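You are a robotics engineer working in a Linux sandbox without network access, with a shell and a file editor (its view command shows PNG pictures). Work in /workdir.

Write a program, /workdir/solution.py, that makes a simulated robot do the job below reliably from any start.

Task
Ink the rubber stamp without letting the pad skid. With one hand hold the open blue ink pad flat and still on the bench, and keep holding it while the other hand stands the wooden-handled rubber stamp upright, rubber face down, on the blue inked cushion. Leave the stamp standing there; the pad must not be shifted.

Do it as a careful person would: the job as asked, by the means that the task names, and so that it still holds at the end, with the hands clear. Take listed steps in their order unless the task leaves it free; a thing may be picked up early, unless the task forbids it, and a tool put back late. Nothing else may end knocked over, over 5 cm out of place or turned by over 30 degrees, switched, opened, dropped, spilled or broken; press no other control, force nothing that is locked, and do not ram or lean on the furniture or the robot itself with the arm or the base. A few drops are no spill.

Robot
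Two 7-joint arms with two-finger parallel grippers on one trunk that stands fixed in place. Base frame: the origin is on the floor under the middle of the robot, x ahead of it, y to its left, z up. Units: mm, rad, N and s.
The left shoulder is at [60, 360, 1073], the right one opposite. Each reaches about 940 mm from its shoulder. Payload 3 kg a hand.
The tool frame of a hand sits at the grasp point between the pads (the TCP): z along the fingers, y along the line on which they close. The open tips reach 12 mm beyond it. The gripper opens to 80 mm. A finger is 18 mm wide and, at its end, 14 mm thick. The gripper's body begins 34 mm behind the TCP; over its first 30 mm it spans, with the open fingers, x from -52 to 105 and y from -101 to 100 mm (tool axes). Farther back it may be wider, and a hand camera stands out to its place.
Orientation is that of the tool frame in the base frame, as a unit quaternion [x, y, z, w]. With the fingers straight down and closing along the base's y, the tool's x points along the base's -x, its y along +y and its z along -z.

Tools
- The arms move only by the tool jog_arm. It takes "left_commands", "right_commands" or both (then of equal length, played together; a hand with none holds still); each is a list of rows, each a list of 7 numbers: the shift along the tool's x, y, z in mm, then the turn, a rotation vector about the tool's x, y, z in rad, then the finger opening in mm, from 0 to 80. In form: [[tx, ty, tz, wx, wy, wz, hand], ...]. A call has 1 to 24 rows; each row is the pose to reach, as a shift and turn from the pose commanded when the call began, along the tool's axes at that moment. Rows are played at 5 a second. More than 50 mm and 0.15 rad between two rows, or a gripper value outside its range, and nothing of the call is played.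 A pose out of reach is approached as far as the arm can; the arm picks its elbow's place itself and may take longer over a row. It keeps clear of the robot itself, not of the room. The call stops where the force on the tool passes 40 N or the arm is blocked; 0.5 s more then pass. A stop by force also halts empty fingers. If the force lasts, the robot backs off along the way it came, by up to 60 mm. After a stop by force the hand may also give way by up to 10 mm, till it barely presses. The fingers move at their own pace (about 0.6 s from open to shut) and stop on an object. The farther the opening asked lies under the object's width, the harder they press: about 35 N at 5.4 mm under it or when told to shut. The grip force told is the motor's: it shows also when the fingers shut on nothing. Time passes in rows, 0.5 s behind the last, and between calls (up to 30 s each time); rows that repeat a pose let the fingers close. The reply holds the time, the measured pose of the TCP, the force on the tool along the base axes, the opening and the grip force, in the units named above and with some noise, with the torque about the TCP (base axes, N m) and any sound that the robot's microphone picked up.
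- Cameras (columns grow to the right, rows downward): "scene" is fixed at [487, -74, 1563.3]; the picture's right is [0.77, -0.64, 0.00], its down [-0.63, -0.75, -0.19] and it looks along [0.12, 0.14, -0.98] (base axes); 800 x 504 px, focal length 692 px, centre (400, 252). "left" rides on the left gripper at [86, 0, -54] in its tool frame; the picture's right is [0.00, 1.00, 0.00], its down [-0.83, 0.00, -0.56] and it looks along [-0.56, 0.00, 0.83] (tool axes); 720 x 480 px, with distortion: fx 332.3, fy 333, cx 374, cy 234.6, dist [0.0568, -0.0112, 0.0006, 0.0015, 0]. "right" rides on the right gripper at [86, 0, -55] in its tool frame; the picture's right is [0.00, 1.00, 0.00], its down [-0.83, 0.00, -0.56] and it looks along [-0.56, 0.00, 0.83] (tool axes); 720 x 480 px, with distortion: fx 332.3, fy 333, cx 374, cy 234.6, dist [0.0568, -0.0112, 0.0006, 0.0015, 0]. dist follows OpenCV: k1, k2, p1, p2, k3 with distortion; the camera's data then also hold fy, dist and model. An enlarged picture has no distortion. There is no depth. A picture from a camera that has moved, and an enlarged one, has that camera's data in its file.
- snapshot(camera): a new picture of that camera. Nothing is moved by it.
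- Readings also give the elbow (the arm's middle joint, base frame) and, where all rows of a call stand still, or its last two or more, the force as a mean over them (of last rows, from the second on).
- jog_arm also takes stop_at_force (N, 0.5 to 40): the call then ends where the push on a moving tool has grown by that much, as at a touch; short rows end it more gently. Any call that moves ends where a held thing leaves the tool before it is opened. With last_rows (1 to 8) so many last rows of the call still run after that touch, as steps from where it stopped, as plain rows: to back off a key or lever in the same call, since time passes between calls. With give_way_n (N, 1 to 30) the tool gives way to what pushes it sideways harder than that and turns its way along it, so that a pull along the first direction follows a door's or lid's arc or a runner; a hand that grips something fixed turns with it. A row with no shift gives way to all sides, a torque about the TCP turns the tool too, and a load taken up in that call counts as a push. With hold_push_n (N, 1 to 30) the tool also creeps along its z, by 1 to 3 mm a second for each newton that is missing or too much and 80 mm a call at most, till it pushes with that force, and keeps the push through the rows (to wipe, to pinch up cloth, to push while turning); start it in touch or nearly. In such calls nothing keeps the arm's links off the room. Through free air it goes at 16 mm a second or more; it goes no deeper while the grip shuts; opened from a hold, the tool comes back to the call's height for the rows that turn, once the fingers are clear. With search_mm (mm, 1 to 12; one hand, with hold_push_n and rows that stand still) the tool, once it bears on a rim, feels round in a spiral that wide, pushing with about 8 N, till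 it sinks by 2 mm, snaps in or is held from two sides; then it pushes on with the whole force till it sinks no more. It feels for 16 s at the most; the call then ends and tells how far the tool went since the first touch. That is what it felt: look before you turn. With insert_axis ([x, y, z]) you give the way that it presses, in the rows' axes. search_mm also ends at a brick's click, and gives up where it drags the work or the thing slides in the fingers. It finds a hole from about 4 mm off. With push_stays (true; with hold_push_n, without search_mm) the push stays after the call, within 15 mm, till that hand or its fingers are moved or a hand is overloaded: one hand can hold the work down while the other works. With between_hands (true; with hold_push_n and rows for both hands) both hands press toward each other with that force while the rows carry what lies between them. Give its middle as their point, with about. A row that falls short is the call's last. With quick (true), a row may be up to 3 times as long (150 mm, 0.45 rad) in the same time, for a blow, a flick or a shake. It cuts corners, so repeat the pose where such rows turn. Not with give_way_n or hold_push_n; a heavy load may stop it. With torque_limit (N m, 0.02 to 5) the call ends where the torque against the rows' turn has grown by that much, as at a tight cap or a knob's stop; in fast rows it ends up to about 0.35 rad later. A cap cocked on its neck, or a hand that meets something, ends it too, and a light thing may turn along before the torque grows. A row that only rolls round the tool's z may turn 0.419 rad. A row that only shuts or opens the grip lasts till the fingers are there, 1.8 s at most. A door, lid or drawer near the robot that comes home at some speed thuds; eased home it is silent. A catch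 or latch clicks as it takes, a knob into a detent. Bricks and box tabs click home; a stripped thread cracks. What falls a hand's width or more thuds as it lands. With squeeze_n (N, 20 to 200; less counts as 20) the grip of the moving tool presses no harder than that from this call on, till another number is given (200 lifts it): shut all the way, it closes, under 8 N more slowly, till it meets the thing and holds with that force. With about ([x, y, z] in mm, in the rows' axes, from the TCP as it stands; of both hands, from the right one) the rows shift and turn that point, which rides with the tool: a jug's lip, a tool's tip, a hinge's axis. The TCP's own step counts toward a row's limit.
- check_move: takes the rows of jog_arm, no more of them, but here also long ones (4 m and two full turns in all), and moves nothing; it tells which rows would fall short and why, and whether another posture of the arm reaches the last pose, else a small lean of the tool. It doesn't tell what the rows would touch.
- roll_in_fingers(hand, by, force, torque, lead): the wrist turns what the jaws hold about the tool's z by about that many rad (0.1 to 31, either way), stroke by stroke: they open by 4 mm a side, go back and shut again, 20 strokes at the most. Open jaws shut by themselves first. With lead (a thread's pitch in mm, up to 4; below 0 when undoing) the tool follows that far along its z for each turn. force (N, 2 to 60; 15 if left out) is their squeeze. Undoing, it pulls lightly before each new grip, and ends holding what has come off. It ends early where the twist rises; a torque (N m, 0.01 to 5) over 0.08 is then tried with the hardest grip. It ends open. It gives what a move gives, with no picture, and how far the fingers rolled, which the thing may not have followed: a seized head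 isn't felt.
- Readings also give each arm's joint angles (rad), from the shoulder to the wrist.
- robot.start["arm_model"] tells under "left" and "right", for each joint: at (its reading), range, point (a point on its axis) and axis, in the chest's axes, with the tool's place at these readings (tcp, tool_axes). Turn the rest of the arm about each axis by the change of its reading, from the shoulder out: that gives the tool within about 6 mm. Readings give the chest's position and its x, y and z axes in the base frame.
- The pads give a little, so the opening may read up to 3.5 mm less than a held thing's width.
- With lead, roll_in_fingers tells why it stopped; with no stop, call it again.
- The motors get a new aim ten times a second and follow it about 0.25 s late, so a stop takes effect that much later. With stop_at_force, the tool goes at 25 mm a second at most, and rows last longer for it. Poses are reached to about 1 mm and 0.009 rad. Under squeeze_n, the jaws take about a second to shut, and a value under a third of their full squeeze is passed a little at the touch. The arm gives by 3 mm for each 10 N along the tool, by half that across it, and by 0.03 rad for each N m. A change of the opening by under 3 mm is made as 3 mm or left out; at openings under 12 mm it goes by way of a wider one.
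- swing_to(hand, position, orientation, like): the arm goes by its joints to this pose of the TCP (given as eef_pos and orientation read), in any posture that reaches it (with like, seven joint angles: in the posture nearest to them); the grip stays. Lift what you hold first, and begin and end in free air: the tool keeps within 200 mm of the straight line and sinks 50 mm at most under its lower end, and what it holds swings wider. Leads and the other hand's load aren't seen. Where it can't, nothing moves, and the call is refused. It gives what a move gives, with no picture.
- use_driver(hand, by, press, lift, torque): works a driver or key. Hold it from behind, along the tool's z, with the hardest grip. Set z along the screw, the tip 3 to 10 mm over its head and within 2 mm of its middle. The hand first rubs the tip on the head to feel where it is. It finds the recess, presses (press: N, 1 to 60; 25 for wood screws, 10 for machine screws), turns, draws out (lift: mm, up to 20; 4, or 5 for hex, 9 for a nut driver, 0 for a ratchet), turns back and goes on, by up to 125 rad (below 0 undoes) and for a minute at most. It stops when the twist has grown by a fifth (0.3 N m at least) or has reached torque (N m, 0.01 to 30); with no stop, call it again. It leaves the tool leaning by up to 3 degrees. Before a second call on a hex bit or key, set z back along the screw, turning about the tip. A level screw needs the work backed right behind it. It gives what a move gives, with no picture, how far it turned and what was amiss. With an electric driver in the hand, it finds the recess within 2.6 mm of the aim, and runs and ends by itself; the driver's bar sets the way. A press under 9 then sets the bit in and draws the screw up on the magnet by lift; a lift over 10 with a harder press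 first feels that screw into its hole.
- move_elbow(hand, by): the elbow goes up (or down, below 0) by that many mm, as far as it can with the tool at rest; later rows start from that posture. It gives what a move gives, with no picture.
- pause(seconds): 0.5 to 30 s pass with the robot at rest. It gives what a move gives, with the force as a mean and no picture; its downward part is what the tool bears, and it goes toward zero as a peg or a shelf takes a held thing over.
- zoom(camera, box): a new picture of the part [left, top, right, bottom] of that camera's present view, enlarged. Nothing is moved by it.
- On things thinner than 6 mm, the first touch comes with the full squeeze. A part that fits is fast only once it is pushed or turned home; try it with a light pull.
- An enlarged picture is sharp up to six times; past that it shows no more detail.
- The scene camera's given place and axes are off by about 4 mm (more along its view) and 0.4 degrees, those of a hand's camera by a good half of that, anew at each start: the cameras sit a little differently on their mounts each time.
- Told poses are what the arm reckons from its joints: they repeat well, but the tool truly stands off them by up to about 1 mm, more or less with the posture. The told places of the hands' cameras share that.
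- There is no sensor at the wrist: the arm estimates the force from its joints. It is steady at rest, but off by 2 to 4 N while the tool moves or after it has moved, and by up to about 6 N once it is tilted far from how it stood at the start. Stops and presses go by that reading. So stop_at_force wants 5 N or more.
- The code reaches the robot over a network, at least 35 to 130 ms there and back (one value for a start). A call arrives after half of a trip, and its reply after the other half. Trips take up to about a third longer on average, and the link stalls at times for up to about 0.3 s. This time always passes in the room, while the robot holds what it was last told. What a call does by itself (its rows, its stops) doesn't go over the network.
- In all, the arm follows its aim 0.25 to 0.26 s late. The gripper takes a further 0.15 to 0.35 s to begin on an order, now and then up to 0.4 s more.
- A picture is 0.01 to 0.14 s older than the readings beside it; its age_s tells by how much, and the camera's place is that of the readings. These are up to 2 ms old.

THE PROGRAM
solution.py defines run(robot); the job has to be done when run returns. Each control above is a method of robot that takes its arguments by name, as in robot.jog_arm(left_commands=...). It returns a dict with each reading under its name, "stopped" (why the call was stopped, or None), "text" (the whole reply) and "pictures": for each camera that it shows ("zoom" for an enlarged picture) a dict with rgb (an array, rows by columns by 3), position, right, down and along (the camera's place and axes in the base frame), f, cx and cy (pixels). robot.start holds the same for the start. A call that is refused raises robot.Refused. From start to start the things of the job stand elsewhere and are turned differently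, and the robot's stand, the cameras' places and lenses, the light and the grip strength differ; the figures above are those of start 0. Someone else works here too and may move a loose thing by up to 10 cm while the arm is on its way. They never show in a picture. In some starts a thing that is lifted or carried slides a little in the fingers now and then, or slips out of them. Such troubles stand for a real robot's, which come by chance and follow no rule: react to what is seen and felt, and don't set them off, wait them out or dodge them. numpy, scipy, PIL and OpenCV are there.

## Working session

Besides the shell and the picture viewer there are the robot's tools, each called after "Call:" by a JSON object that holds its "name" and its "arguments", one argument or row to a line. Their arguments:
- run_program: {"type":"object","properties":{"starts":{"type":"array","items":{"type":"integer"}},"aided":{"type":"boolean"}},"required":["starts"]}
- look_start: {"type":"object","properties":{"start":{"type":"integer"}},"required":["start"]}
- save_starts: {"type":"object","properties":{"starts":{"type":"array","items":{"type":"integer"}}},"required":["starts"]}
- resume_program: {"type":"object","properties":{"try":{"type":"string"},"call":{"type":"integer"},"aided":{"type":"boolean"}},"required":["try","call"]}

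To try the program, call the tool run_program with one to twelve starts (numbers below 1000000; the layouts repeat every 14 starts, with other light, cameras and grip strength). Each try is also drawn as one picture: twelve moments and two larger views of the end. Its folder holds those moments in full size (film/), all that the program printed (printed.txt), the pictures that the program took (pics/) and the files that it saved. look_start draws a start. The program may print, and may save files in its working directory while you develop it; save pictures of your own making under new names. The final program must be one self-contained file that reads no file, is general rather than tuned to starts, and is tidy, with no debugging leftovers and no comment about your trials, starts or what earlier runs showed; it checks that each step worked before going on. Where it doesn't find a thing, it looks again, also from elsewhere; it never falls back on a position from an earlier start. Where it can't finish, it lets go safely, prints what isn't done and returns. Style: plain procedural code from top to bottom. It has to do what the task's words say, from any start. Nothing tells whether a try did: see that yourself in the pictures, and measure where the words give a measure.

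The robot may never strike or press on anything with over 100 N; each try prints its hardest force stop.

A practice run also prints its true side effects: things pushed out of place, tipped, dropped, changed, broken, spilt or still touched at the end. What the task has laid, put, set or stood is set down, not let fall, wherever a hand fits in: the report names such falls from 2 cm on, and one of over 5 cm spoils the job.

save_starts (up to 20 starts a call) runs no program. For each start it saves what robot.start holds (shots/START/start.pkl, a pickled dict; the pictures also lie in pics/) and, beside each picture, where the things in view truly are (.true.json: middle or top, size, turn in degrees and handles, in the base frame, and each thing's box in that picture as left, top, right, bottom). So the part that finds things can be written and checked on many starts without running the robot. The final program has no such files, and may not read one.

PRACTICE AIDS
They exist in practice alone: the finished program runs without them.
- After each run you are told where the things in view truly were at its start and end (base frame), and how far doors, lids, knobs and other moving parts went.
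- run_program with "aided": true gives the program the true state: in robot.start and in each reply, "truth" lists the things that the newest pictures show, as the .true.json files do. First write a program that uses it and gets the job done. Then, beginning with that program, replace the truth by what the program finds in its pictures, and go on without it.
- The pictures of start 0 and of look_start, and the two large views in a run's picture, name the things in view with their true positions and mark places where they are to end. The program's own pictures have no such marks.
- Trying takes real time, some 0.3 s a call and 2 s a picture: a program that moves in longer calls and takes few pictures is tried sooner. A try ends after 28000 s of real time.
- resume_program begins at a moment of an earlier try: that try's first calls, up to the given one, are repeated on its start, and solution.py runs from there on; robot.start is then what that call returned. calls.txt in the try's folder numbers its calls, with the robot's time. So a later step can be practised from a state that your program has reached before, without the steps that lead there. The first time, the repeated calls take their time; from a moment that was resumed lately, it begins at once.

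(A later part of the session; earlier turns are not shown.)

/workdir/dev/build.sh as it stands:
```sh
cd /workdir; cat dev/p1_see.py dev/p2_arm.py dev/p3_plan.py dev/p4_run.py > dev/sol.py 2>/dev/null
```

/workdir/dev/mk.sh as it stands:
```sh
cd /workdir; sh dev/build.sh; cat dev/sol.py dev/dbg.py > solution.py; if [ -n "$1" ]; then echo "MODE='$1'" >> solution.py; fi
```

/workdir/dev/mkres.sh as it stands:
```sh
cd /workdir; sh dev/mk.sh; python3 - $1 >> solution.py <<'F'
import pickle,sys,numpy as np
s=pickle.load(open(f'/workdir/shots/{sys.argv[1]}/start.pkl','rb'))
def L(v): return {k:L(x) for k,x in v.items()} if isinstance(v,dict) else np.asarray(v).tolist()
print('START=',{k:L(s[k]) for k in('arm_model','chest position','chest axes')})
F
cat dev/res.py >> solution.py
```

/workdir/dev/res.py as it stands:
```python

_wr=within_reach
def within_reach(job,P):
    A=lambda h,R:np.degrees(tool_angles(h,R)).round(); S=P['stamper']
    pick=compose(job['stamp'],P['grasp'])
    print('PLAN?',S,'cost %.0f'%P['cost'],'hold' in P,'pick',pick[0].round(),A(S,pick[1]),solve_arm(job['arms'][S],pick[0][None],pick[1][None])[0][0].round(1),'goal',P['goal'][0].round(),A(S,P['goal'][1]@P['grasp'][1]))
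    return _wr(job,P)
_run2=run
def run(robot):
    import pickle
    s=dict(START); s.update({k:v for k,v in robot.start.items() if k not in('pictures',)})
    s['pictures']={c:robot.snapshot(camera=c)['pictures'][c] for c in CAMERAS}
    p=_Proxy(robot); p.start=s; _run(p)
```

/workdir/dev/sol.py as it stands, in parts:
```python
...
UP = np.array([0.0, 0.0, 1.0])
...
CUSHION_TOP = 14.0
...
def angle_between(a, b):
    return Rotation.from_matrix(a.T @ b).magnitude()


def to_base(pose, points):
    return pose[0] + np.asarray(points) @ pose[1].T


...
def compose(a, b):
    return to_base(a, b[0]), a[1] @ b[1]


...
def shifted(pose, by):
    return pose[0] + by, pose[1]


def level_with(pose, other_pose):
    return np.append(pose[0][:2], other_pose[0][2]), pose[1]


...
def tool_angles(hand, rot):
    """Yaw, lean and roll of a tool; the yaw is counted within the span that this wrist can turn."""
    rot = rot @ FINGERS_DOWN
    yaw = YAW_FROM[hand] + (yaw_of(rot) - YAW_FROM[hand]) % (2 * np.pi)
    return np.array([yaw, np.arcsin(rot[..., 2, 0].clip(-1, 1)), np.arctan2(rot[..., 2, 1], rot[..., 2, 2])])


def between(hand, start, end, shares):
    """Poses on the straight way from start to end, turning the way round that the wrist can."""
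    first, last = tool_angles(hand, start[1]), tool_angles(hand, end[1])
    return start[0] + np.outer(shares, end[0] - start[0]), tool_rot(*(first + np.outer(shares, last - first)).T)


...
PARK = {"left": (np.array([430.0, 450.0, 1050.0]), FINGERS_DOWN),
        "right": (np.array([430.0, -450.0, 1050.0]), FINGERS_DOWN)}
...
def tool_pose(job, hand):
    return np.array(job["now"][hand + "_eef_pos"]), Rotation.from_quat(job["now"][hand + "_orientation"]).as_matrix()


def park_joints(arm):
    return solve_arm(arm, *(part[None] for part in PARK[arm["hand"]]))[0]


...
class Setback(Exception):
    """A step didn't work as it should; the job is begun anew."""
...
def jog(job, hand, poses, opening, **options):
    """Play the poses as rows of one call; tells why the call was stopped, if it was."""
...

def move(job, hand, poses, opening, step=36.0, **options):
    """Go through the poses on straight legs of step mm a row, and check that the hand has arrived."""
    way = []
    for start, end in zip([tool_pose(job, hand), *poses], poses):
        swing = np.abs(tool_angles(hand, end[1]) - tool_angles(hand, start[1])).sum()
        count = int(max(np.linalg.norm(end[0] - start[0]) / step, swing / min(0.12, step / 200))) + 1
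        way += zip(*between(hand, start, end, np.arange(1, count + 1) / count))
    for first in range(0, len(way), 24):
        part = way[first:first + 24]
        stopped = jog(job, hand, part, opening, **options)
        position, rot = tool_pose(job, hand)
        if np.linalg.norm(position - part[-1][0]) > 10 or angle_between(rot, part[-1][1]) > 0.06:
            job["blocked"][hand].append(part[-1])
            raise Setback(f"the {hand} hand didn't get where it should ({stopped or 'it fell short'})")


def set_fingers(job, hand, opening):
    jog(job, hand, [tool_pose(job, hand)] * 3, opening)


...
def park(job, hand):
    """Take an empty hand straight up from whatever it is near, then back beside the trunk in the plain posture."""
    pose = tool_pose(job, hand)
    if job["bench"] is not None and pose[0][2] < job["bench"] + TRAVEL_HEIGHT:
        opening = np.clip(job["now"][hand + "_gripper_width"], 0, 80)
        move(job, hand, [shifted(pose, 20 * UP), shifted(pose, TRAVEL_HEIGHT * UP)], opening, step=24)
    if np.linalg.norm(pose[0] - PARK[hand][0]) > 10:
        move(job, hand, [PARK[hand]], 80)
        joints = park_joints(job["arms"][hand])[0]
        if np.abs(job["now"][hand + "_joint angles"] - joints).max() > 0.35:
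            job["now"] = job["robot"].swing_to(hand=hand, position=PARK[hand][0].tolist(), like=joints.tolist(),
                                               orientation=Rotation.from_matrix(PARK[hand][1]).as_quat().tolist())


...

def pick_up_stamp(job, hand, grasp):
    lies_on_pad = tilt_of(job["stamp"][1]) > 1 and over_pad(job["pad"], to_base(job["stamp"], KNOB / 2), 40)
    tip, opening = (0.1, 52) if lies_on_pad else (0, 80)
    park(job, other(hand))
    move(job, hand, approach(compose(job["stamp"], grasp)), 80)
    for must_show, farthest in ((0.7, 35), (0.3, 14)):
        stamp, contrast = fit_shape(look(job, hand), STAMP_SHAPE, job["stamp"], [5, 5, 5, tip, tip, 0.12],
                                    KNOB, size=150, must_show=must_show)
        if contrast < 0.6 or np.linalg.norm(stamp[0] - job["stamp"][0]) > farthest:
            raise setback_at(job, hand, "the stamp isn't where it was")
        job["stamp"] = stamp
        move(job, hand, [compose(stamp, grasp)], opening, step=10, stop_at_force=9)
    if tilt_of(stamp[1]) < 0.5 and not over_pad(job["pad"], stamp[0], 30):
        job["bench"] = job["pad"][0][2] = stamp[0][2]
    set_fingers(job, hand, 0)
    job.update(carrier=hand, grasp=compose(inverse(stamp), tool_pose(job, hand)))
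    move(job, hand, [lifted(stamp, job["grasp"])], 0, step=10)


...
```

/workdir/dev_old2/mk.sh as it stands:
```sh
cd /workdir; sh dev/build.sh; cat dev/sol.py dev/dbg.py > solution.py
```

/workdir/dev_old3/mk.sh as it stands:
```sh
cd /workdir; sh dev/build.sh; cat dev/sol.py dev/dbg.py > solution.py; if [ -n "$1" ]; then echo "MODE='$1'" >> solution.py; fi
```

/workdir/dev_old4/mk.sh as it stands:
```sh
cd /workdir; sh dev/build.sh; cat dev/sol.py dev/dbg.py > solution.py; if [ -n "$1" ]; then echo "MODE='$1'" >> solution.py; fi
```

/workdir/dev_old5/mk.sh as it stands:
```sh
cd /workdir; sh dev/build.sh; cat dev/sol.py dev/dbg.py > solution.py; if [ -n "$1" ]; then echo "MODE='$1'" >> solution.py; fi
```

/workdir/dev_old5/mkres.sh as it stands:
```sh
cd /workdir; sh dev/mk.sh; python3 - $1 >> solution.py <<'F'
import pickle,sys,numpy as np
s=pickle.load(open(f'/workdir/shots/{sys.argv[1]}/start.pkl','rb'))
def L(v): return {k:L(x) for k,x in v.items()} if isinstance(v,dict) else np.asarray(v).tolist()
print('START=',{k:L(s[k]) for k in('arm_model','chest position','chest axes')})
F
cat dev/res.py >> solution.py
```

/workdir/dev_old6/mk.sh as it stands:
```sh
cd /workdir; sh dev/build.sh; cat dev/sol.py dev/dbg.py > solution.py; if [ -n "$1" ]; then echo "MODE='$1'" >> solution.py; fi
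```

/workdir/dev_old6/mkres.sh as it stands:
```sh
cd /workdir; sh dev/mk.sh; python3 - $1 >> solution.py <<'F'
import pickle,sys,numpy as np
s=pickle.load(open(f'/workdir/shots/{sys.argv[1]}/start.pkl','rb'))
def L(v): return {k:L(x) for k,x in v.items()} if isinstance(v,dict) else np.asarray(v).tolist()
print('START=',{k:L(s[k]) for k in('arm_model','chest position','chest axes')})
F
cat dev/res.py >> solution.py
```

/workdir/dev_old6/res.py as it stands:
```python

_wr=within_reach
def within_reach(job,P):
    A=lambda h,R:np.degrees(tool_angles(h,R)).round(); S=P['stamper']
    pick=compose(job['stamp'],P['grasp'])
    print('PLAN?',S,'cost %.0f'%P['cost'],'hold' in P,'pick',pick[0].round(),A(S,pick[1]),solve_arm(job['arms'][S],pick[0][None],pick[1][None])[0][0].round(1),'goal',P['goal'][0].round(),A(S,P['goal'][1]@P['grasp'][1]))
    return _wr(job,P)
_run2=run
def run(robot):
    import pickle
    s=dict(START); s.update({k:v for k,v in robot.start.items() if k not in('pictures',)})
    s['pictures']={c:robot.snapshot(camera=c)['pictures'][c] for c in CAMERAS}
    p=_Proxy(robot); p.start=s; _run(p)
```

```bash
cd /workdir; cat runs/034_start214/log.txt | cut -c1-220 | sed -n 14,70p
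```

```text
[9] 33.0 r n4 [643.6 146.2 810.3] F[0.7 -0.3 -0.9] w29.8 g42.5 q[0.4 1.1 0.4 1.2 -0.3 0.9 -1.2]    
[10] 36.9 r n16 [716.2 4.6 810.2] F[0.6 1.0 -0.8] w29.6 g41.6 q[-0.2 1.2 0.8 1.5 0.0 0.5 -1.7]    
[11] 38.9 r n3 [716.2 4.7 810.1] F[0.5 1.0 -0.3] w79.8 g0.2 q[-0.2 1.2 0.8 1.5 0.0 0.5 -1.7]    
Setback: test drop
[12] 40.7 r n6 [716.3 4.3 934.7] F[0.9 -0.2 -0.4] w79.8 g0.1 q[-0.3 0.9 0.9 1.6 0.1 0.6 -1.6]    
[13] 46.1 r n24 [440.5 -431.9 1044.7] F[0.9 0.6 -1.2] w79.8 g0.1 q[-0.9 -0.6 0.7 2.6 0.5 1.1 -0.6]    
[14] 47.0 r n1 [429.7 -449.9 1049.5] F[0.8 0.2 0.5] w79.8 g0.1 q[-1.0 -0.6 0.7 2.6 0.5 1.1 -0.6]    
[15] 49.0 r n0 [429.8 -450.0 1050.1] F[0.3 -0.6 0.6] w79.8 g0.0 q[-0.2 -0.5 0.0 2.6 0.0 1.0 -0.2] {'hand': 'right'}   
    fit06 scene blue [ 697.9 -107.6  720.6] yaw 157 tilt 0.0 c 0.95 moved [0.5 0.5 3.7] sight 0.98 err [ 1.9 -1.6  0.6] yaw -0.2
    fit07 left blue [709.5 -92.2 716.7] yaw 148 tilt 0.0 c 0.45 moved [ 0.2 -0.8 -0.2] sight 0.33 err [13.5 13.8 -3.3] yaw -8.5
    fit08 right blue [ 694.5 -103.2  716.4] yaw 157 tilt 0.0 c 0.94 moved [ 0.5  0.3 -0.5] sight 0.60 err [-1.5  2.8 -3.6] yaw -0.2
[19] check: every row is in reach
STATE pad [ 698. -108.  717.] -23 stamp [704.  39. 733.] tilt 90 carrier None
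PLAN restand right cost 245 pick [94. 10.  0.] set [19. 10.  0.] at [750. 150. 733.]
[20] 83.6 r n18 [710.2 -26.9 795.7] F[1.1 0.3 -0.6] w79.8 g0.1 q[0.2 0.9 0.3 1.5 -0.1 0.7 -1.2]    
    fit09 right wood [703.7  33.2 732.9] yaw 1 tilt 82.8 c 0.92 moved [-0.4 -6.1 -0.1] err [-3.5 -2.5 -0.2] yaw 0 true tilt 85
[22] 87.0 r n6 [705.0 -24.4 741.1] F[0.0 0.6 0.0] w51.9 g0.1 q[0.3 1.0 0.2 1.3 -0.2 0.8 -1.0] {'stop_at_force': 9}   
    fit10 right wood [702.3  30.7 735.7] yaw 2 tilt 85.5 c 0.87 moved [-1.4 -2.5  2.8] err [-4.  -5.1  0.8] yaw 1 true tilt 85
[24] 88.4 r n2 [705.4 -27.4 740.9] F[1.3 1.4 -0.2] w51.9 g0.2 q[0.3 1.0 0.2 1.4 -0.2 0.7 -1.1] {'stop_at_force': 9}   
[25] 90.0 r n3 [705.3 -27.3 740.8] F[1.0 1.1 0.1] w29.6 g41.7 q[0.3 1.0 0.2 1.4 -0.2 0.7 -1.1]    
[26] 92.3 r n5 [705.4 -27.7 786.2] F[1.0 0.6 0.1] w29.6 g41.9 q[0.3 0.9 0.3 1.4 -0.2 0.8 -1.1]    
[27] 95.5 r n13 [695.6 130.1 786.2] F[1.0 -0.6 0.1] w29.6 g41.8 q[0.7 1.2 -0.0 0.9 0.0 0.9 0.3]    
[28] 96.3 r n1 [695.8 130.3 779.7] F[1.6 0.0 -0.7] w29.6 g41.7 q[0.7 1.1 -0.1 1.0 -0.0 0.8 0.3]    
    fit11 right wood [730.7 161.5 783.9] yaw -58 tilt 93.3 c 0.71 moved [-20.   11.4   4.8] err [-15.3   5.8  21.6] yaw 20 true tilt 53
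[30] 98.4 r n4 [707.7 128.4 778.2] F[-0.5 0.2 0.5] w29.6 g42.0 q[0.7 1.3 -0.1 0.7 -0.0 1.0 0.6]    
    fit12 right wood [742.4 159.2 789. ] yaw -62 tilt 99.4 c 0.62 moved [-6.5  8.2  9.7] err [-16.5  14.   26.6] yaw 30 true tilt 51
[32] 100.1 r n14 [708.3 127.8 774.3] F[1.0 0.8 0.3] w29.6 g42.0 q[0.7 1.3 -0.1 0.7 -0.0 1.0 0.6] {'stop_at_force': 5} stopped in row 3 (right hand): the force on the tool changed by as much as   
[33] 102.6 r n14 [708.8 127.5 744.0] F[0.4 0.7 0.6] w29.4 g41.7 q[0.7 1.5 -0.1 0.5 -0.0 1.1 0.6] {'stop_at_force': 5} stopped in row 10 (right hand): the force on the tool changed by as much as  
[34] 103.8 r n14 [708.7 127.9 744.0] F[0.2 0.6 1.0] w29.4 g41.7 q[0.7 1.5 -0.1 0.5 -0.0 1.1 0.6] {'stop_at_force': 5} stopped in row 3 (right hand): the force on the tool changed by as much as   
[35] 105.4 r n3 [708.7 127.9 743.9] F[0.5 0.3 0.3] w56.4 g0.3 q[0.7 1.5 -0.1 0.5 -0.0 1.1 0.6]    
[36] 107.2 r n6 [708.4 126.7 868.5] F[0.5 0.8 0.6] w56.4 g0.2 q[0.7 1.1 -0.1 0.8 -0.0 1.1 0.6]    
[37] 112.4 r n19 [430.5 -448.8 1050.2] F[0.3 0.3 -0.1] w80.0 g0.1 q[0.3 -0.5 -0.5 2.6 -0.3 1.0 -0.0]    
[38] 114.8 r n0 [429.6 -449.7 1049.8] F[0.3 1.1 0.7] w80.0 g0.1 q[-0.2 -0.5 -0.0 2.6 0.0 1.0 -0.2] {'hand': 'right'}   
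    fit13 scene blue [ 700.9 -107.8  720.7] yaw 156 tilt 0.0 c 0.95 moved [0.5 0.5 3.8] sight 0.98 err [ 1.9 -1.8  0.7] yaw 0.1
    fit14 left blue [710.7 -94.  717.3] yaw 149 tilt 0.0 c 0.48 moved [-1.2 -1.8  0.3] sight 0.36 err [11.7 12.  -2.7] yaw -6.7
    fit15 right blue [ 697.4 -104.   716.5] yaw 156 tilt 0.0 c 0.94 moved [ 0.5  0.4 -0.4] sight 0.60 err [-1.6  2.  -3.5] yaw 0.3
[42] check: every row is in reach
[43] check: right hand would fall short: row 6, 7, 8, 9, 10, 11, 12, 13 (row 6: joint 7 at its end (1 is at the shoulder); short by 21.0 mm and 0.489 rad; another posture of the arm reaches the last pose)
[44] check: every row is in reach
STATE pad [ 701. -108.  717.] -24 stamp [773. 124. 733.] tilt 90 carrier None
PLAN restand left cost 185 pick [-166.  -43.    1.] set [-120.   45.  -20.] at [630.  90. 717.]
[45] 154.0 l n24 [649.5 196.8 902.8] F[0.7 -1.8 -1.3] w80.0 g0.0 q[0.4 0.4 -0.0 2.1 -0.9 0.7 -1.2]    
[46] 156.6 l n10 [684.4 116.0 785.9] F[2.8 -2.1 0.7] w80.0 g0.0 q[0.5 0.7 -0.1 1.8 -1.8 0.3 -0.8]    
    fit16 left wood [769.7 127.4 741.7] yaw -90 tilt 90.0 c 0.94 moved [-3.5  3.8  8.8] err [-0.3 -0.7  5.7] yaw 0 true tilt 89
[48] 159.6 l n6 [710.3 127.9 742.3] F[2.0 -2.4 -1.3] w80.0 g0.1 q[0.4 0.9 -0.1 1.7 -1.8 0.3 -0.8] {'stop_at_force': 9}   
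    fit17 left wood [770.7 127.4 740.7] yaw -90 tilt 90.0 c 0.93 moved [ 0.9 -0.  -1. ] err [ 0.7 -0.6  4.7] yaw 0 true tilt 89
[50] 160.8 l n1 [711.3 126.7 742.4] F[1.1 -1.6 -0.2] w80.0 g0.0 q[0.4 0.9 -0.1 1.7 -1.8 0.3 -0.8] {'stop_at_force': 9}   
[51] 162.6 l n3 [711.1 126.4 742.3] F[2.9 -2.1 1.0] w29.3 g42.1 q[0.4 0.9 -0.1 1.7 -1.8 0.3 -0.8]    
[52] 164.2 l n5 [711.7 126.2 788.1] F[2.7 -3.7 -1.4] w29.3 g42.2 q[0.4 0.8 -0.1 1.8 -1.7 0.3 -0.9]    
[53] 165.0 l n1 [711.7 126.0 788.0] F[2.7 -3.9 -1.3] w29.3 g42.0 q[0.4 0.8 -0.1 1.8 -1.7 0.3 -0.9]    
[54] 170.4 l n24 [640.1 95.2 808.1] F[1.2 2.1 1.3] w27.4 g41.9 q[-0.1 1.0 0.6 1.3 -0.0 1.4 -1.9]    
[55] 171.6 l n3 [632.7 89.8 809.7] F[1.1 3.4 0.6] w27.4 g42.2 q[-0.2 1.1 0.6 1.3 0.1 1.4 -1.9]    
    fit18 left wood [632.8  96.3 738.5] yaw -41 tilt 5.8 c 0.46 moved [  2.3   7.  -11.6] err [ 24.   23.4 -11.7] yaw 27 true tilt 55
[57] 172.9 l n1 [631.6 90.5 809.2] F[2.4 1.7 2.4] w27.4 g41.8 q[-0.2 1.1 0.6 1.3 0.1 1.4 -2.0]    
    fit19 left wood [631.3  95.4 737.3] yaw -40 tilt 4.4 c 0.46 moved [  1.2   5.4 -12.3] err [ 24.6  23.4 -11.8] yaw 28 true tilt 54
[59] 176.1 l n14 [631.4 90.8 784.1] F[3.3 2.4 0.9] w27.0 g42.2 q[-0.2 1.1 0.6 1.3 0.1 1.4 -2.0] {'stop_at_force': 5} stopped in row 10 (left hand): the force on the tool changed by as much as   
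[60] 179.4 l n14 [631.8 90.1 764.9] F[2.1 2.6 1.9] w26.0 g41.6 q[-0.1 1.2 0.6 1.3 0.1 1.4 -2.0] {'stop_at_force': 5}   
```

```bash
cd /workdir; sed -n 100,120p runs/034_start220/log.txt | cut -c1-260
```

```text
right hand would fall short: row 19, 20, 21, 22, 23, 24 (row 19: the arm would meet the other arm; short
[92] check: right hand would fall short: row 19, 20, 21, 22, 23, 24 (row 19: the arm would meet the other arm; short by 30.0 mm and 0.0 rad; another posture of the arm reaches the last pose)
[93] check: right hand would fall short: row 12, 13, 14, 15 (row 12: joint 5, 6 at its end (1 is at the shoulder); short by 3.0 mm and 0.122 rad; another posture of the arm reaches the last pose)
STATE pad [691. 198. 717.] -94 stamp [694.  68. 759.] tilt 1 carrier right
PLAN none
[94] check: right hand would fall short: row 12, 13, 14, 15 (row 12: joint 5, 6 at its end (1 is at the shoulder); short by 3.0 mm and 0.122 rad; another posture of the arm reaches the last pose)
[95] 250.0 r n14 [690.9 68.5 777.4] F[1.2 2.7 1.2] w30.1 g34.8 q[0.9 1.3 -0.2 0.9 2.4 -0.4 -1.9] {'stop_at_force': 5} stopped in row 7 (right hand): the force on the tool changed by as much as   
[96] 251.2 r n14 [691.4 68.8 777.3] F[0.7 0.3 0.0] w30.0 g34.9 q[0.9 1.3 -0.2 0.9 2.4 -0.4 -1.9] {'stop_at_force': 5} stopped in row 2 (right hand): the force on the tool changed by as much as   
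[97] 252.3 r n14 [691.4 68.7 777.3] F[1.7 0.0 0.6] w30.0 g34.8 q[0.9 1.3 -0.2 0.9 2.4 -0.4 -1.9] {'stop_at_force': 5} stopped in row 2 (right hand): the force on the tool changed by as much as   
[98] 253.4 r n14 [691.5 68.3 777.3] F[1.6 1.4 0.3] w30.0 g34.7 q[0.9 1.3 -0.2 0.9 2.4 -0.4 -1.9] {'stop_at_force': 5} stopped in row 2 (right hand): the force on the tool changed by as much as   
[99] 255.1 r n3 [691.5 68.3 777.2] F[1.4 1.2 -0.6] w56.0 g0.0 q[0.9 1.3 -0.2 0.9 2.4 -0.4 -1.9]    
[100] 256.9 r n6 [690.9 67.7 901.6] F[0.7 1.3 -0.5] w56.0 g0.0 q[0.8 1.0 0.0 1.0 2.3 -0.6 -2.0]    
[101] 259.5 r n17 [562.6 -186.9 973.0] F[-0.4 -0.4 -1.7] w80.0 g0.1 q[0.3 0.3 0.1 1.9 2.9 -0.6 -2.6]    
Setback: the right hand didn't get where it should (it fell short)
[102] 260.3 r n9 [557.0 -196.5 974.5] F[-0.1 -0.6 -0.8] w80.0 g0.0 q[0.3 0.3 0.1 1.9 2.9 -0.6 -2.6]    
Setback: the right hand didn't get where it should (it fell short)
[103] 261.1 r n9 [551.9 -206.6 976.3] F[0.3 -0.6 -0.8] w80.0 g0.1 q[0.2 0.3 0.2 2.0 2.9 -0.6 -2.7]    
Setback: the right hand didn't get where it should (it fell short)
[104] 262.1 r n8 [546.4 -216.9 977.3] F[-0.7 1.5 0.8] w80.0 g0.0 q[0.2 0.2 0.2 2.0 2.9 -0.6 -2.7]    
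Setback: the right hand didn't get where it should (it fell short)
[105] 262.9 r n8 [540.7 -226.8 978.8] F[0.4 0.5 0.4] w80.0 g0.0 q[0.1 0.2 0.3 2.0 2.9 -0.6 -2.7]    
```

```bash
cd /workdir; cp -r dev dev_old7; python3 - <<'F'
p='dev/p4_run.py'; s=open(p).read()
old=s[s.index('def move(job'):s.index('def set_fingers')]
new='''def follow(job, hand, poses, opening, step=36.0, **options):
    """Go through the poses on straight legs of step mm a row; gives the pose that the hand has missed, if any."""
    way = []
    for start, end in zip([tool_pose(job, hand), *poses], poses):
        swing = np.abs(tool_angles(hand, end[1]) - tool_angles(hand, start[1])).sum()
        count = int(max(np.linalg.norm(end[0] - start[0]) / step, swing / min(0.12, step / 200))) + 1
        way += zip(*between(hand, start, end, np.arange(1, count + 1) / count))
    for first in range(0, len(way), 24):
        part = way[first:first + 24]
        jog(job, hand, part, opening, **options)
        position, rot = tool_pose(job, hand)
        if np.linalg.norm(position - part[-1][0]) > 10 or angle_between(rot, part[-1][1]) > 0.06:
            return part[-1]
    return None


def move(job, hand, poses, opening, **options):
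    missed = follow(job, hand, poses, opening, **options)
    if missed:
        job["blocked"][hand].append(missed)
        raise Setback(f"the {hand} hand didn't get where it should ({job['now']['stopped'] or 'it fell short'})")


'''
s=s.replace(old,new)
old='''        move(job, hand, [PARK[hand]], 80)
        joints = park_joints(job["arms"][hand])[0]
        if np.abs(job["now"][hand + "_joint angles"] - joints).max() > 0.35:
'''
new='''        missed = follow(job, hand, [PARK[hand]], 80)
        if missed and follow(job, hand, [level_with(tool_pose(job, hand), PARK[hand])], 80) and job["now"]["stopped"]:
            raise Setback(f"the {hand} hand can't get clear ({job['now']['stopped']})")
        joints = park_joints(job["arms"][hand])[0]
        if missed or np.abs(job["now"][hand + "_joint angles"] - joints).max() > 0.35:
'''
assert old in s; s=s.replace(old,new)
old='''def pick_up_stamp(job, hand, grasp):
'''
new='''def clear_of_tray(job, pick):
    """The grasp of a knob that lies on the pad's tray is raised so far that the fingertips don't scrape the pad."""
    lowest = to_base(pick, [[x, y, 12] for x in (-9, 9) for y in (-40, 40)])[:, 2].min()
    lack, spare = job["bench"] + CUSHION_TOP + 4 - lowest, pick[0][2] - job["bench"] - CUSHION_TOP - 8
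    return shifted(pick, max(min(lack, spare), 0) * UP)


def pick_up_stamp(job, hand, grasp):
'''
s=s.replace(old,new)
old="move(job, hand, [compose(stamp, grasp)], opening, step=10, stop_at_force=9)"
assert old in s
s=s.replace(old,"move(job, hand, [clear_of_tray(job, compose(stamp, grasp))], opening, step=10, stop_at_force=9)")
open(p,'w').write(s)
F
sh dev/mk.sh drop; awk 'length>120' dev/sol.py; python3 -c "import ast;ast.parse(open('solution.py').read())"; cat runs/034_start220/calls.txt | sed -n 95,103p
```

```text
95 250.0 s jog_arm
96 251.2 s jog_arm
97 252.3 s jog_arm
98 253.4 s jog_arm
99 255.1 s jog_arm
100 256.9 s jog_arm
101 259.5 s jog_arm
102 260.3 s jog_arm
103 261.1 s jog_arm
```

Call:
{"name": "save_starts", "arguments": {
  "starts": [220]
}}

```text
shots/220: start.pkl, pics/000_scene.true.json, pics/000_right.true.json, pics/000_left.true.json
```

```bash
cd /workdir; sh dev/mkres.sh 220; tail -5 solution.py
```

```text
def run(robot):
    import pickle
    s=dict(START); s.update({k:v for k,v in robot.start.items() if k not in('pictures',)})
    s['pictures']={c:robot.snapshot(camera=c)['pictures'][c] for c in CAMERAS}
    p=_Proxy(robot); p.start=s; _run(p)
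```

Call:
{"name": "resume_program", "arguments": {
  "try": "034_start220",
  "call": 100,
  "aided": true
}}

```text
start 220: the program ran to its end; ended at 363 s after 63 calls; force stops 0; side effects: none; picture: runs/036_start220/film.png
truly, at the start (base frame, mm): ink pad middle [731.0, 178.0, 728.0], turned -93.0 degrees; rubber stamp middle [596.0, 242.0, 759.0], turned -70.0 degrees; ink pad top [695.0, 180.0, 734.0], turned -93.0 degrees; marker pen middle [750.0, -210.0, 729.0], turned 0.0 degrees; socket wrench middle [950.0, 110.0, 756.0], turned -10.0 degrees
truly, at the end (base frame, mm): ink pad middle [729.0, 195.0, 728.0], turned -93.0 degrees; rubber stamp middle [692.0, 194.0, 773.0], turned 85.0 degrees; ink pad top [693.0, 197.0, 734.0], turned -93.0 degrees; jug base middle [628.0, -472.0, 960.0], turned 78.0 degrees; based vacuum jug middle [633.0, -448.0, 841.0], turned 78.0 degrees; jug lid middle [629.0, -469.0, 729.0], turned to 0.0 degrees (shut 0.0, open 70.0); socket wrench middle [638.0, -638.0, 756.0], turned -136.0 degrees
truly, parts that move: jug lid turns from 0 (shut) to 70 (open) degrees: 0 at the start, 0 to 0 on the way, 0 at the end
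Setback: there is no way for both hands to work at the pad, as things lie
Done: the stamp stands on the cushion.
```

```bash
cd /workdir; grep -v "fit[0-9]" runs/036_start220/log.txt | cut -c1-200 | sed -n 1,30p; sh dev/mk.sh drop
```

```text
PLAN? right cost 184 True pick [694.  66. 774.] [72. 30. -0.] [ 0.3  1.   0.4  1.5  0.2  0.3 -1.1] goal [10.  0. 14.] [165.  30.  -0.]
[1] check: right hand would fall short: row 5, 6, 7, 8, 9, 10, 11, 12, 13, 14, 15, 16, 17, 18, 19, 20, 21, 22, 23, 24 (row 5: joint 5, 6 at its end (1 is at the shoulder); short by 2.0 mm and 0.227 ra
PLAN? right cost 187 True pick [695.  66. 774.] [87. 30.  0.] [ 0.3  1.   0.4  1.4  0.3  0.5 -1.4] goal [10.  0. 14.] [180.  30.   0.]
[2] check: right hand would fall short: row 5, 6, 7, 8, 9, 10, 11, 12, 13, 14, 15, 16, 17, 18, 19, 20, 21, 22, 23, 24 (row 5: joint 6 at its end (1 is at the shoulder); short by 1.0 mm and 0.367 rad; 
PLAN? right cost 188 True pick [694.  66. 774.] [72. 38.  0.] [ 0.1  1.1  0.6  1.6  0.3  0.2 -1.2] goal [10.  0. 14.] [165.  38.   0.]
[3] check: right hand would fall short: row 6, 7, 8, 9, 10, 11, 12, 13, 14, 15, 16, 17, 18, 19, 20, 21, 22, 23, 24 (row 6: joint 5, 6 at its end (1 is at the shoulder); short by 2.0 mm and 0.401 rad; 
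PLAN? right cost 194 True pick [695.  66. 774.] [87. 30.  0.] [ 0.3  1.   0.4  1.4  0.3  0.5 -1.4] goal [10.  0. 14.] [180.  30.   0.]
[4] check: right hand would fall short: row 5, 6, 7, 8, 9, 10, 11, 12, 13, 14, 15, 16, 17, 18, 19, 20, 21, 22, 23, 24 (row 5: joint 6 at its end (1 is at the shoulder); short by 1.0 mm and 0.367 rad; 
PLAN? right cost 196 True pick [695.  66. 774.] [87. 38.  0.] [ 0.1  1.1  0.5  1.5  0.4  0.4 -1.5] goal [10.  0. 14.] [180.  38.   0.]
[5] check: right hand would fall short: row 5, 6, 7, 8, 9, 10, 11, 12, 13, 14, 15, 16, 17, 18, 19, 20, 21, 22, 23, 24 (row 5: joint 5, 6 at its end (1 is at the shoulder); short by 2.0 mm and 0.175 ra
PLAN? right cost 218 True pick [694.  67. 774.] [-3. 30. 20.] [ 0.6  1.  -0.   1.6 -0.  -0.1  0.6] goal [10.  0. 14.] [90. 30. 20.]
[6] check: right hand would fall short: row 5, 6, 7, 8, 11, 19, 20, 21, 22, 23, 24 (row 5: joint 5, 6 at its end (1 is at the shoulder); short by 2.0 mm and 0.122 rad; another posture of the arm reach
PLAN? right cost 223 True pick [694.  66. 774.] [12. 30. 20.] [ 0.4  1.   0.3  1.6  0.1 -0.   0.1] goal [10.  0. 14.] [105.  30.  20.]
[7] check: right hand would fall short: row 5, 6, 7, 8, 9, 10, 11, 12, 13, 14, 15, 16, 17, 18, 19, 20, 21, 22, 23, 24 (row 5: joint 5, 6 at its end (1 is at the shoulder); short by 2.0 mm and 0.052 ra
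PLAN? right cost 230 True pick [695.  66. 774.] [87. 30.  0.] [ 0.3  1.   0.4  1.4  0.3  0.5 -1.4] goal [10.  0. 14.] [180.  30.   0.]
[8] check: right hand would fall short: row 5, 6, 7, 8, 9, 10, 11, 12, 13, 14, 15, 16, 17, 18, 19, 20, 21, 22, 23, 24 (row 5: joint 6 at its end (1 is at the shoulder); short by 1.0 mm and 0.367 rad; 
PLAN? right cost 237 True pick [694.  67. 774.] [12. 30.  0.] [ 0.8  1.  -0.3  1.6 -0.1  0.1  0.7] goal [10.  0. 14.] [105.  30.   0.]
[9] check: right hand would fall short: row 5, 6, 7, 8, 9, 10, 11, 12, 13, 14, 15, 16, 17, 18, 19, 20, 21, 22, 23, 24 (row 5: joint 5, 6 at its end (1 is at the shoulder); short by 3.0 mm and 0.14 rad
PLAN? right cost 240 True pick [694.  67. 774.] [-3. 30. 20.] [ 0.6  1.  -0.   1.6 -0.  -0.1  0.6] goal [ 0.  0. 14.] [90. 30. 20.]
[10] check: right hand would fall short: row 5, 6, 7, 8, 19, 20, 21, 22, 23, 24 (row 5: joint 5, 6 at its end (1 is at the shoulder); short by 2.0 mm and 0.122 rad; another posture of the arm reaches 
PLAN? right cost 250 True pick [694.  67. 774.] [12. 30.  0.] [ 0.8  1.  -0.3  1.6 -0.1  0.1  0.7] goal [ 0.  0. 14.] [105.  30.   0.]
[11] check: right hand would fall short: row 5, 6, 7, 8, 9, 10, 11, 12, 13, 14, 15, 16, 17, 18, 19, 20, 21, 22, 23, 24 (row 5: joint 5, 6 at its end (1 is at the shoulder); short by 3.0 mm and 0.14 ra
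PLAN? right cost 23 False pick [695.  67. 775.] [-3.  0.  0.] [ 0.6  1.1 -0.   1.1  0.   0.9  0.6] goal [660. -30. 714.] [-15.   0.   0.]
[12] check: right hand would fall short: row 4, 5, 6, 7, 8, 9, 10, 11, 12, 13, 14, 15 (row 4: joint 6 at its end (1 is at the shoulder); short by 1.0 mm and 0.262 rad; another posture of the arm reach
PLAN? right cost 23 False pick [695.  67. 775.] [-18.   0.   0.] [ 0.6  1.1 -0.   1.1  0.   0.9  0.9] goal [660. -30. 714.] [-30.   0.   0.]
[13] check: right hand would fall short: row 4, 5, 6, 7, 8, 9, 10, 11, 12, 13, 14, 15 (row 4: joint 6 at its end (1 is at the shoulder); short by 1.0 mm and 0.297 rad; another posture of the arm reach
PLAN? right cost 24 False pick [695.  67. 775.] [-33.   0.   0.] [ 0.6  1.1 -0.   1.1  0.   0.9  1.2] goal [660. -30. 714.] [-45.   0.   0.]
[14] check: right hand would fall short: row 4, 5, 6, 7, 8, 9, 10, 11, 12, 13, 14, 15 (row 4: joint 6 at its end (1 is at the shoulder); short by 1.0 mm and 0.349 rad; another posture of the arm reach
PLAN? left cost 24 False pick [695.  67. 775.] [-3.  0.  0.] [ 0.4  0.9 -0.   1.5 -0.   0.7  0.4] goal [660. -30. 714.] [-15.   0.   0.]
[15] check: right hand would fall short: row 2, 3, 4, 5, 6, 7, 8, 9, 10, 11, 12, 13, 14, 15 (row 2: joint 5, 6 at its end (1 is at the shoulder); short by 99.0 mm and 0.157 rad; another posture of the
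```

Call:
{"name": "run_program", "arguments": {
  "starts": [220,214,217,225,226,227,228,229,230,231,232,233],
  "aided": true
}}

```text
start 220: the program ran to its end; ended at 196 s after 76 calls; force stops 0; side effects: none; picture: runs/037_start220/film.png
truly, at the start (base frame, mm): ink pad middle [731.0, 178.0, 728.0], turned -93.0 degrees; rubber stamp middle [596.0, 242.0, 759.0], turned -70.0 degrees; ink pad top [695.0, 180.0, 734.0], turned -93.0 degrees; marker pen middle [750.0, -210.0, 729.0], turned 0.0 degrees; socket wrench middle [950.0, 110.0, 756.0], turned -10.0 degrees
truly, at the end (base frame, mm): ink pad middle [738.0, 171.0, 728.0], turned -91.0 degrees; rubber stamp middle [703.0, 172.0, 773.0], turned -92.0 degrees; ink pad top [702.0, 171.0, 734.0], turned -91.0 degrees; jug base middle [628.0, -472.0, 960.0], turned 78.0 degrees; based vacuum jug middle [633.0, -448.0, 841.0], turned 78.0 degrees; jug lid middle [629.0, -469.0, 729.0], turned to 0.0 degrees (shut 0.0, open 70.0); socket wrench middle [638.0, -638.0, 756.0], turned -136.0 degrees
truly, parts that move: jug lid turns from 0 (shut) to 70 (open) degrees: 0 at the start, 0 to 0 on the way, 0 at the end
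Setback: test drop
Done: the stamp stands on the cushion.

start 214: the program ran to its end; ended at 196 s after 100 calls; force stops 0; side effects: none; picture: runs/037_start214/film.png
truly, at the start (base frame, mm): ink pad middle [710.0, -72.0, 728.0], turned -23.0 degrees; rubber stamp middle [647.0, 147.0, 759.0], turned 170.0 degrees; ink pad top [696.0, -105.0, 734.0], turned -23.0 degrees; marker pen middle [750.0, -260.0, 729.0], turned 0.0 degrees; based vacuum jug middle [633.0, -498.0, 841.0], turned 78.0 degrees; jug lid middle [629.0, -519.0, 729.0], turned to 0.0 degrees (shut 0.0, open 70.0)
truly, at the end (base frame, mm): ink pad middle [710.0, -72.0, 728.0], turned -22.0 degrees; rubber stamp middle [697.0, -105.0, 773.0], turned 154.0 degrees; ink pad top [696.0, -106.0, 734.0], turned -22.0 degrees; jug base middle [628.0, -522.0, 960.0], turned 78.0 degrees; based vacuum jug middle [633.0, -498.0, 841.0], turned 78.0 degrees; jug lid middle [629.0, -519.0, 729.0], turned to 0.0 degrees (shut 0.0, open 70.0); socket wrench middle [638.0, -688.0, 756.0], turned -136.0 degrees
truly, parts that move: jug lid turns from 0 (shut) to 70 (open) degrees: 0 at the start, 0 to 0 on the way, 0 at the end
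Setback: test drop
Setback: the stamp has turned in the fingers
Done: the stamp stands on the cushion.

start 217: the program ran to its end; ended at 179 s after 77 calls; force stops 0; side effects: none; picture: runs/037_start217/film.png
truly, at the start (base frame, mm): ink pad middle [735.0, 54.0, 728.0], turned -137.0 degrees; rubber stamp middle [665.0, 294.0, 759.0], turned -148.0 degrees; ink pad top [710.0, 80.0, 734.0], turned -137.0 degrees; marker pen middle [800.0, -260.0, 729.0], turned 0.0 degrees; based vacuum jug middle [683.0, -498.0, 841.0], turned 78.0 degrees; jug lid middle [679.0, -519.0, 729.0], turned to 0.0 degrees (shut 0.0, open 70.0)
truly, at the end (base frame, mm): ink pad middle [736.0, 55.0, 728.0], turned -137.0 degrees; rubber stamp middle [716.0, 78.0, 773.0], turned -137.0 degrees; ink pad top [711.0, 81.0, 734.0], turned -137.0 degrees; jug base middle [678.0, -522.0, 960.0], turned 78.0 degrees; based vacuum jug middle [683.0, -498.0, 841.0], turned 78.0 degrees; jug lid middle [679.0, -519.0, 729.0], turned to 0.0 degrees (shut 0.0, open 70.0)
truly, parts that move: jug lid turns from 0 (shut) to 70 (open) degrees: 0 at the start, 0 to 0 on the way, 0 at the end
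Setback: test drop
Done: the stamp stands on the cushion.

start 225: the program ran to its end; ended at 114 s after 53 calls; force stops 0; side effects: none; picture: runs/037_start225/film.png
truly, at the start (base frame, mm): ink pad middle [715.0, 26.0, 728.0], turned 88.0 degrees; rubber stamp middle [726.0, 158.0, 759.0], turned 64.0 degrees; ink pad top [751.0, 25.0, 734.0], turned 88.0 degrees; marker pen middle [850.0, -260.0, 729.0], turned 0.0 degrees; based vacuum jug middle [733.0, -498.0, 841.0], turned 78.0 degrees; jug lid middle [729.0, -519.0, 729.0], turned to 0.0 degrees (shut 0.0, open 70.0)
truly, at the end (base frame, mm): ink pad middle [715.0, 26.0, 728.0], turned 88.0 degrees; rubber stamp middle [751.0, 34.0, 773.0], turned 87.0 degrees; ink pad top [751.0, 25.0, 734.0], turned 88.0 degrees; jug base middle [728.0, -522.0, 960.0], turned 78.0 degrees; based vacuum jug middle [733.0, -498.0, 841.0], turned 78.0 degrees; jug lid middle [729.0, -519.0, 729.0], turned to 0.0 degrees (shut 0.0, open 70.0)
truly, parts that move: jug lid turns from 0 (shut) to 70 (open) degrees: 0 at the start, 0 to 0 on the way, 0 at the end
Setback: the stamp isn't between the fingers
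Done: the stamp stands on the cushion.

start 226: the program ran to its end; ended at 117 s after 53 calls; force stops 0; side effects: none; picture: runs/037_start226/film.png
truly, at the start (base frame, mm): ink pad middle [790.0, -49.0, 728.0], turned -89.0 degrees; rubber stamp middle [706.0, 73.0, 759.0], turned -74.0 degrees; ink pad top [754.0, -50.0, 734.0], turned -89.0 degrees; marker pen middle [800.0, -310.0, 729.0], turned 0.0 degrees; based vacuum jug middle [683.0, -548.0, 841.0], turned 78.0 degrees; jug lid middle [679.0, -569.0, 729.0], turned to 0.0 degrees (shut 0.0, open 70.0)
truly, at the end (base frame, mm): ink pad middle [790.0, -49.0, 728.0], turned -89.0 degrees; rubber stamp middle [754.0, -41.0, 773.0], turned -91.0 degrees; ink pad top [754.0, -50.0, 734.0], turned -89.0 degrees; jug base middle [678.0, -572.0, 960.0], turned 78.0 degrees; based vacuum jug middle [683.0, -548.0, 841.0], turned 78.0 degrees; jug lid middle [679.0, -569.0, 729.0], turned to 0.0 degrees (shut 0.0, open 70.0)
truly, parts that move: jug lid turns from 0 (shut) to 70 (open) degrees: 0 at the start, 0 to 0 on the way, 0 at the end
Setback: test drop
Done: the stamp stands on the cushion.

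start 227: the program ran to its end; ended at 229 s after 89 calls; force stops 0; side effects: none; picture: runs/037_start227/film.png
truly, at the start (base frame, mm): ink pad middle [709.0, -118.0, 728.0], turned -64.0 degrees; rubber stamp middle [678.0, 46.0, 759.0], turned -131.0 degrees; ink pad top [676.0, -134.0, 734.0], turned -64.0 degrees; based vacuum jug middle [683.0, -548.0, 841.0], turned 78.0 degrees; marker pen middle [800.0, -310.0, 729.0], turned 0.0 degrees; jug lid middle [679.0, -569.0, 729.0], turned to 0.0 degrees (shut 0.0, open 70.0)
truly, at the end (base frame, mm): ink pad middle [710.0, -118.0, 728.0], turned -64.0 degrees; rubber stamp middle [679.0, -131.0, 773.0], turned 98.0 degrees; ink pad top [678.0, -134.0, 734.0], turned -64.0 degrees; jug base middle [678.0, -572.0, 960.0], turned 78.0 degrees; based vacuum jug middle [683.0, -548.0, 841.0], turned 78.0 degrees; jug lid middle [679.0, -569.0, 729.0], turned to 0.0 degrees (shut 0.0, open 70.0)
truly, parts that move: jug lid turns from 0 (shut) to 70 (open) degrees: 0 at the start, 0 to 0 on the way, 0 at the end
Setback: test drop
Setback: the stamp isn't where it was
Done: the stamp stands on the cushion.

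start 228: the program ran to its end; ended at 189 s after 79 calls; force stops 0; side effects: none; picture: runs/037_start228/film.png
truly, at the start (base frame, mm): ink pad middle [710.0, -72.0, 728.0], turned -23.0 degrees; rubber stamp middle [647.0, 147.0, 759.0], turned 170.0 degrees; ink pad top [696.0, -105.0, 734.0], turned -23.0 degrees; based vacuum jug middle [633.0, -498.0, 841.0], turned 78.0 degrees; marker pen middle [750.0, -260.0, 729.0], turned 0.0 degrees; jug lid middle [629.0, -519.0, 729.0], turned to 0.0 degrees (shut 0.0, open 70.0)
truly, at the end (base frame, mm): ink pad middle [702.0, -80.0, 728.0], turned -23.0 degrees; rubber stamp middle [689.0, -114.0, 773.0], turned -23.0 degrees; ink pad top [688.0, -113.0, 734.0], turned -23.0 degrees; jug base middle [628.0, -522.0, 960.0], turned 78.0 degrees; based vacuum jug middle [633.0, -498.0, 841.0], turned 78.0 degrees; jug lid middle [629.0, -519.0, 729.0], turned to 0.0 degrees (shut 0.0, open 70.0); socket wrench middle [638.0, -688.0, 756.0], turned -136.0 degrees
truly, parts that move: jug lid turns from 0 (shut) to 70 (open) degrees: 0 at the start, 0 to 0 on the way, 0 at the end
Setback: the stamp isn't between the fingers
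Done: the stamp stands on the cushion.

start 229: the program ran to its end; ended at 175 s after 85 calls; force stops 0; side effects: none; picture: runs/037_start229/film.png
truly, at the start (base frame, mm): ink pad middle [770.0, -71.0, 728.0], turned 114.0 degrees; rubber stamp middle [760.0, 218.0, 759.0], turned 158.0 degrees; ink pad top [803.0, -57.0, 734.0], turned 114.0 degrees; based vacuum jug middle [683.0, -548.0, 841.0], turned 78.0 degrees; marker pen middle [800.0, -310.0, 729.0], turned 0.0 degrees; jug lid middle [679.0, -569.0, 729.0], turned to 0.0 degrees (shut 0.0, open 70.0)
truly, at the end (base frame, mm): ink pad middle [823.0, -139.0, 728.0], turned 111.0 degrees; rubber stamp middle [860.0, -136.0, 773.0], turned 110.0 degrees; ink pad top [857.0, -127.0, 734.0], turned 111.0 degrees; jug base middle [678.0, -572.0, 960.0], turned 78.0 degrees; based vacuum jug middle [683.0, -548.0, 841.0], turned 78.0 degrees; jug lid middle [679.0, -569.0, 729.0], turned to 0.0 degrees (shut 0.0, open 70.0)
truly, parts that move: jug lid turns from 0 (shut) to 70 (open) degrees: 0 at the start, 0 to 0 on the way, 0 at the end
Setback: test drop
Setback: the pad isn't where it was
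Done: the stamp stands on the cushion.

start 230: the program ran to its end; ended at 264 s after 84 calls; force stops 0; side effects: stamp tipped; stamp was dropped, not set down; rubber stamp was let fall 6 cm into its place; picture: runs/037_start230/film.png
truly, at the start (base frame, mm): ink pad middle [680.0, -55.0, 728.0], turned 85.0 degrees; rubber stamp middle [832.0, 172.0, 759.0], turned 108.0 degrees; ink pad top [716.0, -58.0, 734.0], turned 85.0 degrees; marker pen middle [800.0, -210.0, 729.0], turned 0.0 degrees; based vacuum jug middle [683.0, -448.0, 841.0], turned 78.0 degrees; jug lid middle [679.0, -469.0, 729.0], turned to 0.0 degrees (shut 0.0, open 70.0)
truly, at the end (base frame, mm): ink pad middle [680.0, -55.0, 728.0], turned 85.0 degrees; rubber stamp middle [887.0, 162.0, 736.0], turned 96.0 degrees; ink pad top [716.0, -58.0, 734.0], turned 85.0 degrees; jug base middle [678.0, -472.0, 960.0], turned 78.0 degrees; based vacuum jug middle [683.0, -448.0, 841.0], turned 78.0 degrees; jug lid middle [679.0, -469.0, 729.0], turned to 0.0 degrees (shut 0.0, open 70.0); socket wrench middle [688.0, -638.0, 756.0], turned -136.0 degrees
truly, parts that move: jug lid turns from 0 (shut) to 70 (open) degrees: 0 at the start, 0 to 0 on the way, 0 at the end
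Setback: test drop
Setback: there is no way for both hands to work at the pad, as things lie
Setback: there is no way for both hands to work at the pad, as things lie
Setback: there is no way for both hands to work at the pad, as things lie
Setback: there is no way for both hands to work at the pad, as things lie
Setback: there is no way for both hands to work at the pad, as things lie
Setback: there is no way for both hands to work at the pad, as things lie
Setback: there is no way for both hands to work at the pad, as things lie
Setback: there is no way for both hands to work at the pad, as things lie
Setback: there is no way for both hands to work at the pad, as things lie
Setback: there is no way for both hands to work at the pad, as things lie
Setback: there is no way for both hands to work at the pad, as things lie
Setback: there is no way for both hands to work at the pad, as things lie
Setback: there is no way for both hands to work at the pad, as things lie
Setback: there is no way for both hands to work at the pad, as things lie
Not done: the stamp has not been stood on the cushion of the held pad.

start 231: the program ran to its end; ended at 219 s after 86 calls; force stops 0; side effects: none; picture: runs/037_start231/film.png
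truly, at the start (base frame, mm): ink pad middle [735.0, 54.0, 728.0], turned -137.0 degrees; rubber stamp middle [665.0, 294.0, 759.0], turned -148.0 degrees; ink pad top [710.0, 80.0, 734.0], turned -137.0 degrees; marker pen middle [800.0, -260.0, 729.0], turned 0.0 degrees; based vacuum jug middle [683.0, -498.0, 841.0], turned 78.0 degrees
truly, at the end (base frame, mm): ink pad middle [735.0, 54.0, 728.0], turned -137.0 degrees; rubber stamp middle [721.0, 82.0, 773.0], turned -153.0 degrees; ink pad top [711.0, 80.0, 734.0], turned -137.0 degrees; jug base middle [678.0, -522.0, 960.0], turned 78.0 degrees; based vacuum jug middle [683.0, -498.0, 841.0], turned 78.0 degrees; jug lid middle [679.0, -519.0, 729.0], turned to 0.0 degrees (shut 0.0, open 70.0)
truly, parts that move: jug lid turns from 0 (shut) to 70 (open) degrees: 0 at the start, 0 to 0 on the way, 0 at the end
Setback: test drop
Setback: the stamp isn't where it was
Done: the stamp stands on the cushion.

start 232: the program ran to its end; ended at 268 s after 103 calls; force stops 0; side effects: none; picture: runs/037_start232/film.png
truly, at the start (base frame, mm): ink pad middle [837.0, -14.0, 728.0], turned 21.0 degrees; rubber stamp middle [748.0, 164.0, 759.0], turned 130.0 degrees; ink pad top [850.0, -48.0, 734.0], turned 21.0 degrees; based vacuum jug middle [733.0, -498.0, 841.0], turned 78.0 degrees; marker pen middle [850.0, -260.0, 729.0], turned 0.0 degrees; jug lid middle [729.0, -519.0, 729.0], turned to 0.0 degrees (shut 0.0, open 70.0)
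truly, at the end (base frame, mm): ink pad middle [837.0, -14.0, 728.0], turned 21.0 degrees; rubber stamp middle [839.0, -55.0, 773.0], turned -158.0 degrees; ink pad top [850.0, -48.0, 734.0], turned 21.0 degrees; jug base middle [728.0, -522.0, 960.0], turned 78.0 degrees; based vacuum jug middle [733.0, -498.0, 841.0], turned 78.0 degrees; jug lid middle [729.0, -519.0, 729.0], turned to 0.0 degrees (shut 0.0, open 70.0)
truly, parts that move: jug lid turns from 0 (shut) to 70 (open) degrees: 0 at the start, 0 to 0 on the way, 0 at the end
Setback: test drop
Setback: the stamp isn't where it was
Setback: the stamp isn't between the fingers
Done: the stamp stands on the cushion.

start 233: the program ran to its end; ended at 129 s after 67 calls; force stops 0; side effects: none; picture: runs/037_start233/film.png
truly, at the start (base frame, mm): ink pad middle [729.0, -18.0, 728.0], turned 107.0 degrees; rubber stamp middle [681.0, 209.0, 759.0], turned 120.0 degrees; ink pad top [764.0, -7.0, 734.0], turned 107.0 degrees; marker pen middle [800.0, -260.0, 729.0], turned 0.0 degrees; based vacuum jug middle [683.0, -498.0, 841.0], turned 78.0 degrees
truly, at the end (base frame, mm): ink pad middle [692.0, 33.0, 728.0], turned 111.0 degrees; rubber stamp middle [726.0, 49.0, 773.0], turned 112.0 degrees; ink pad top [725.0, 46.0, 734.0], turned 111.0 degrees; jug base middle [678.0, -522.0, 960.0], turned 78.0 degrees; based vacuum jug middle [683.0, -498.0, 841.0], turned 78.0 degrees; jug lid middle [679.0, -519.0, 729.0], turned to 0.0 degrees (shut 0.0, open 70.0)
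truly, parts that move: jug lid turns from 0 (shut) to 70 (open) degrees: 0 at the start, 0 to 0 on the way, 0 at the end
Setback: test drop
Setback: the pad isn't where it was
Done: the stamp stands on the cushion.
```

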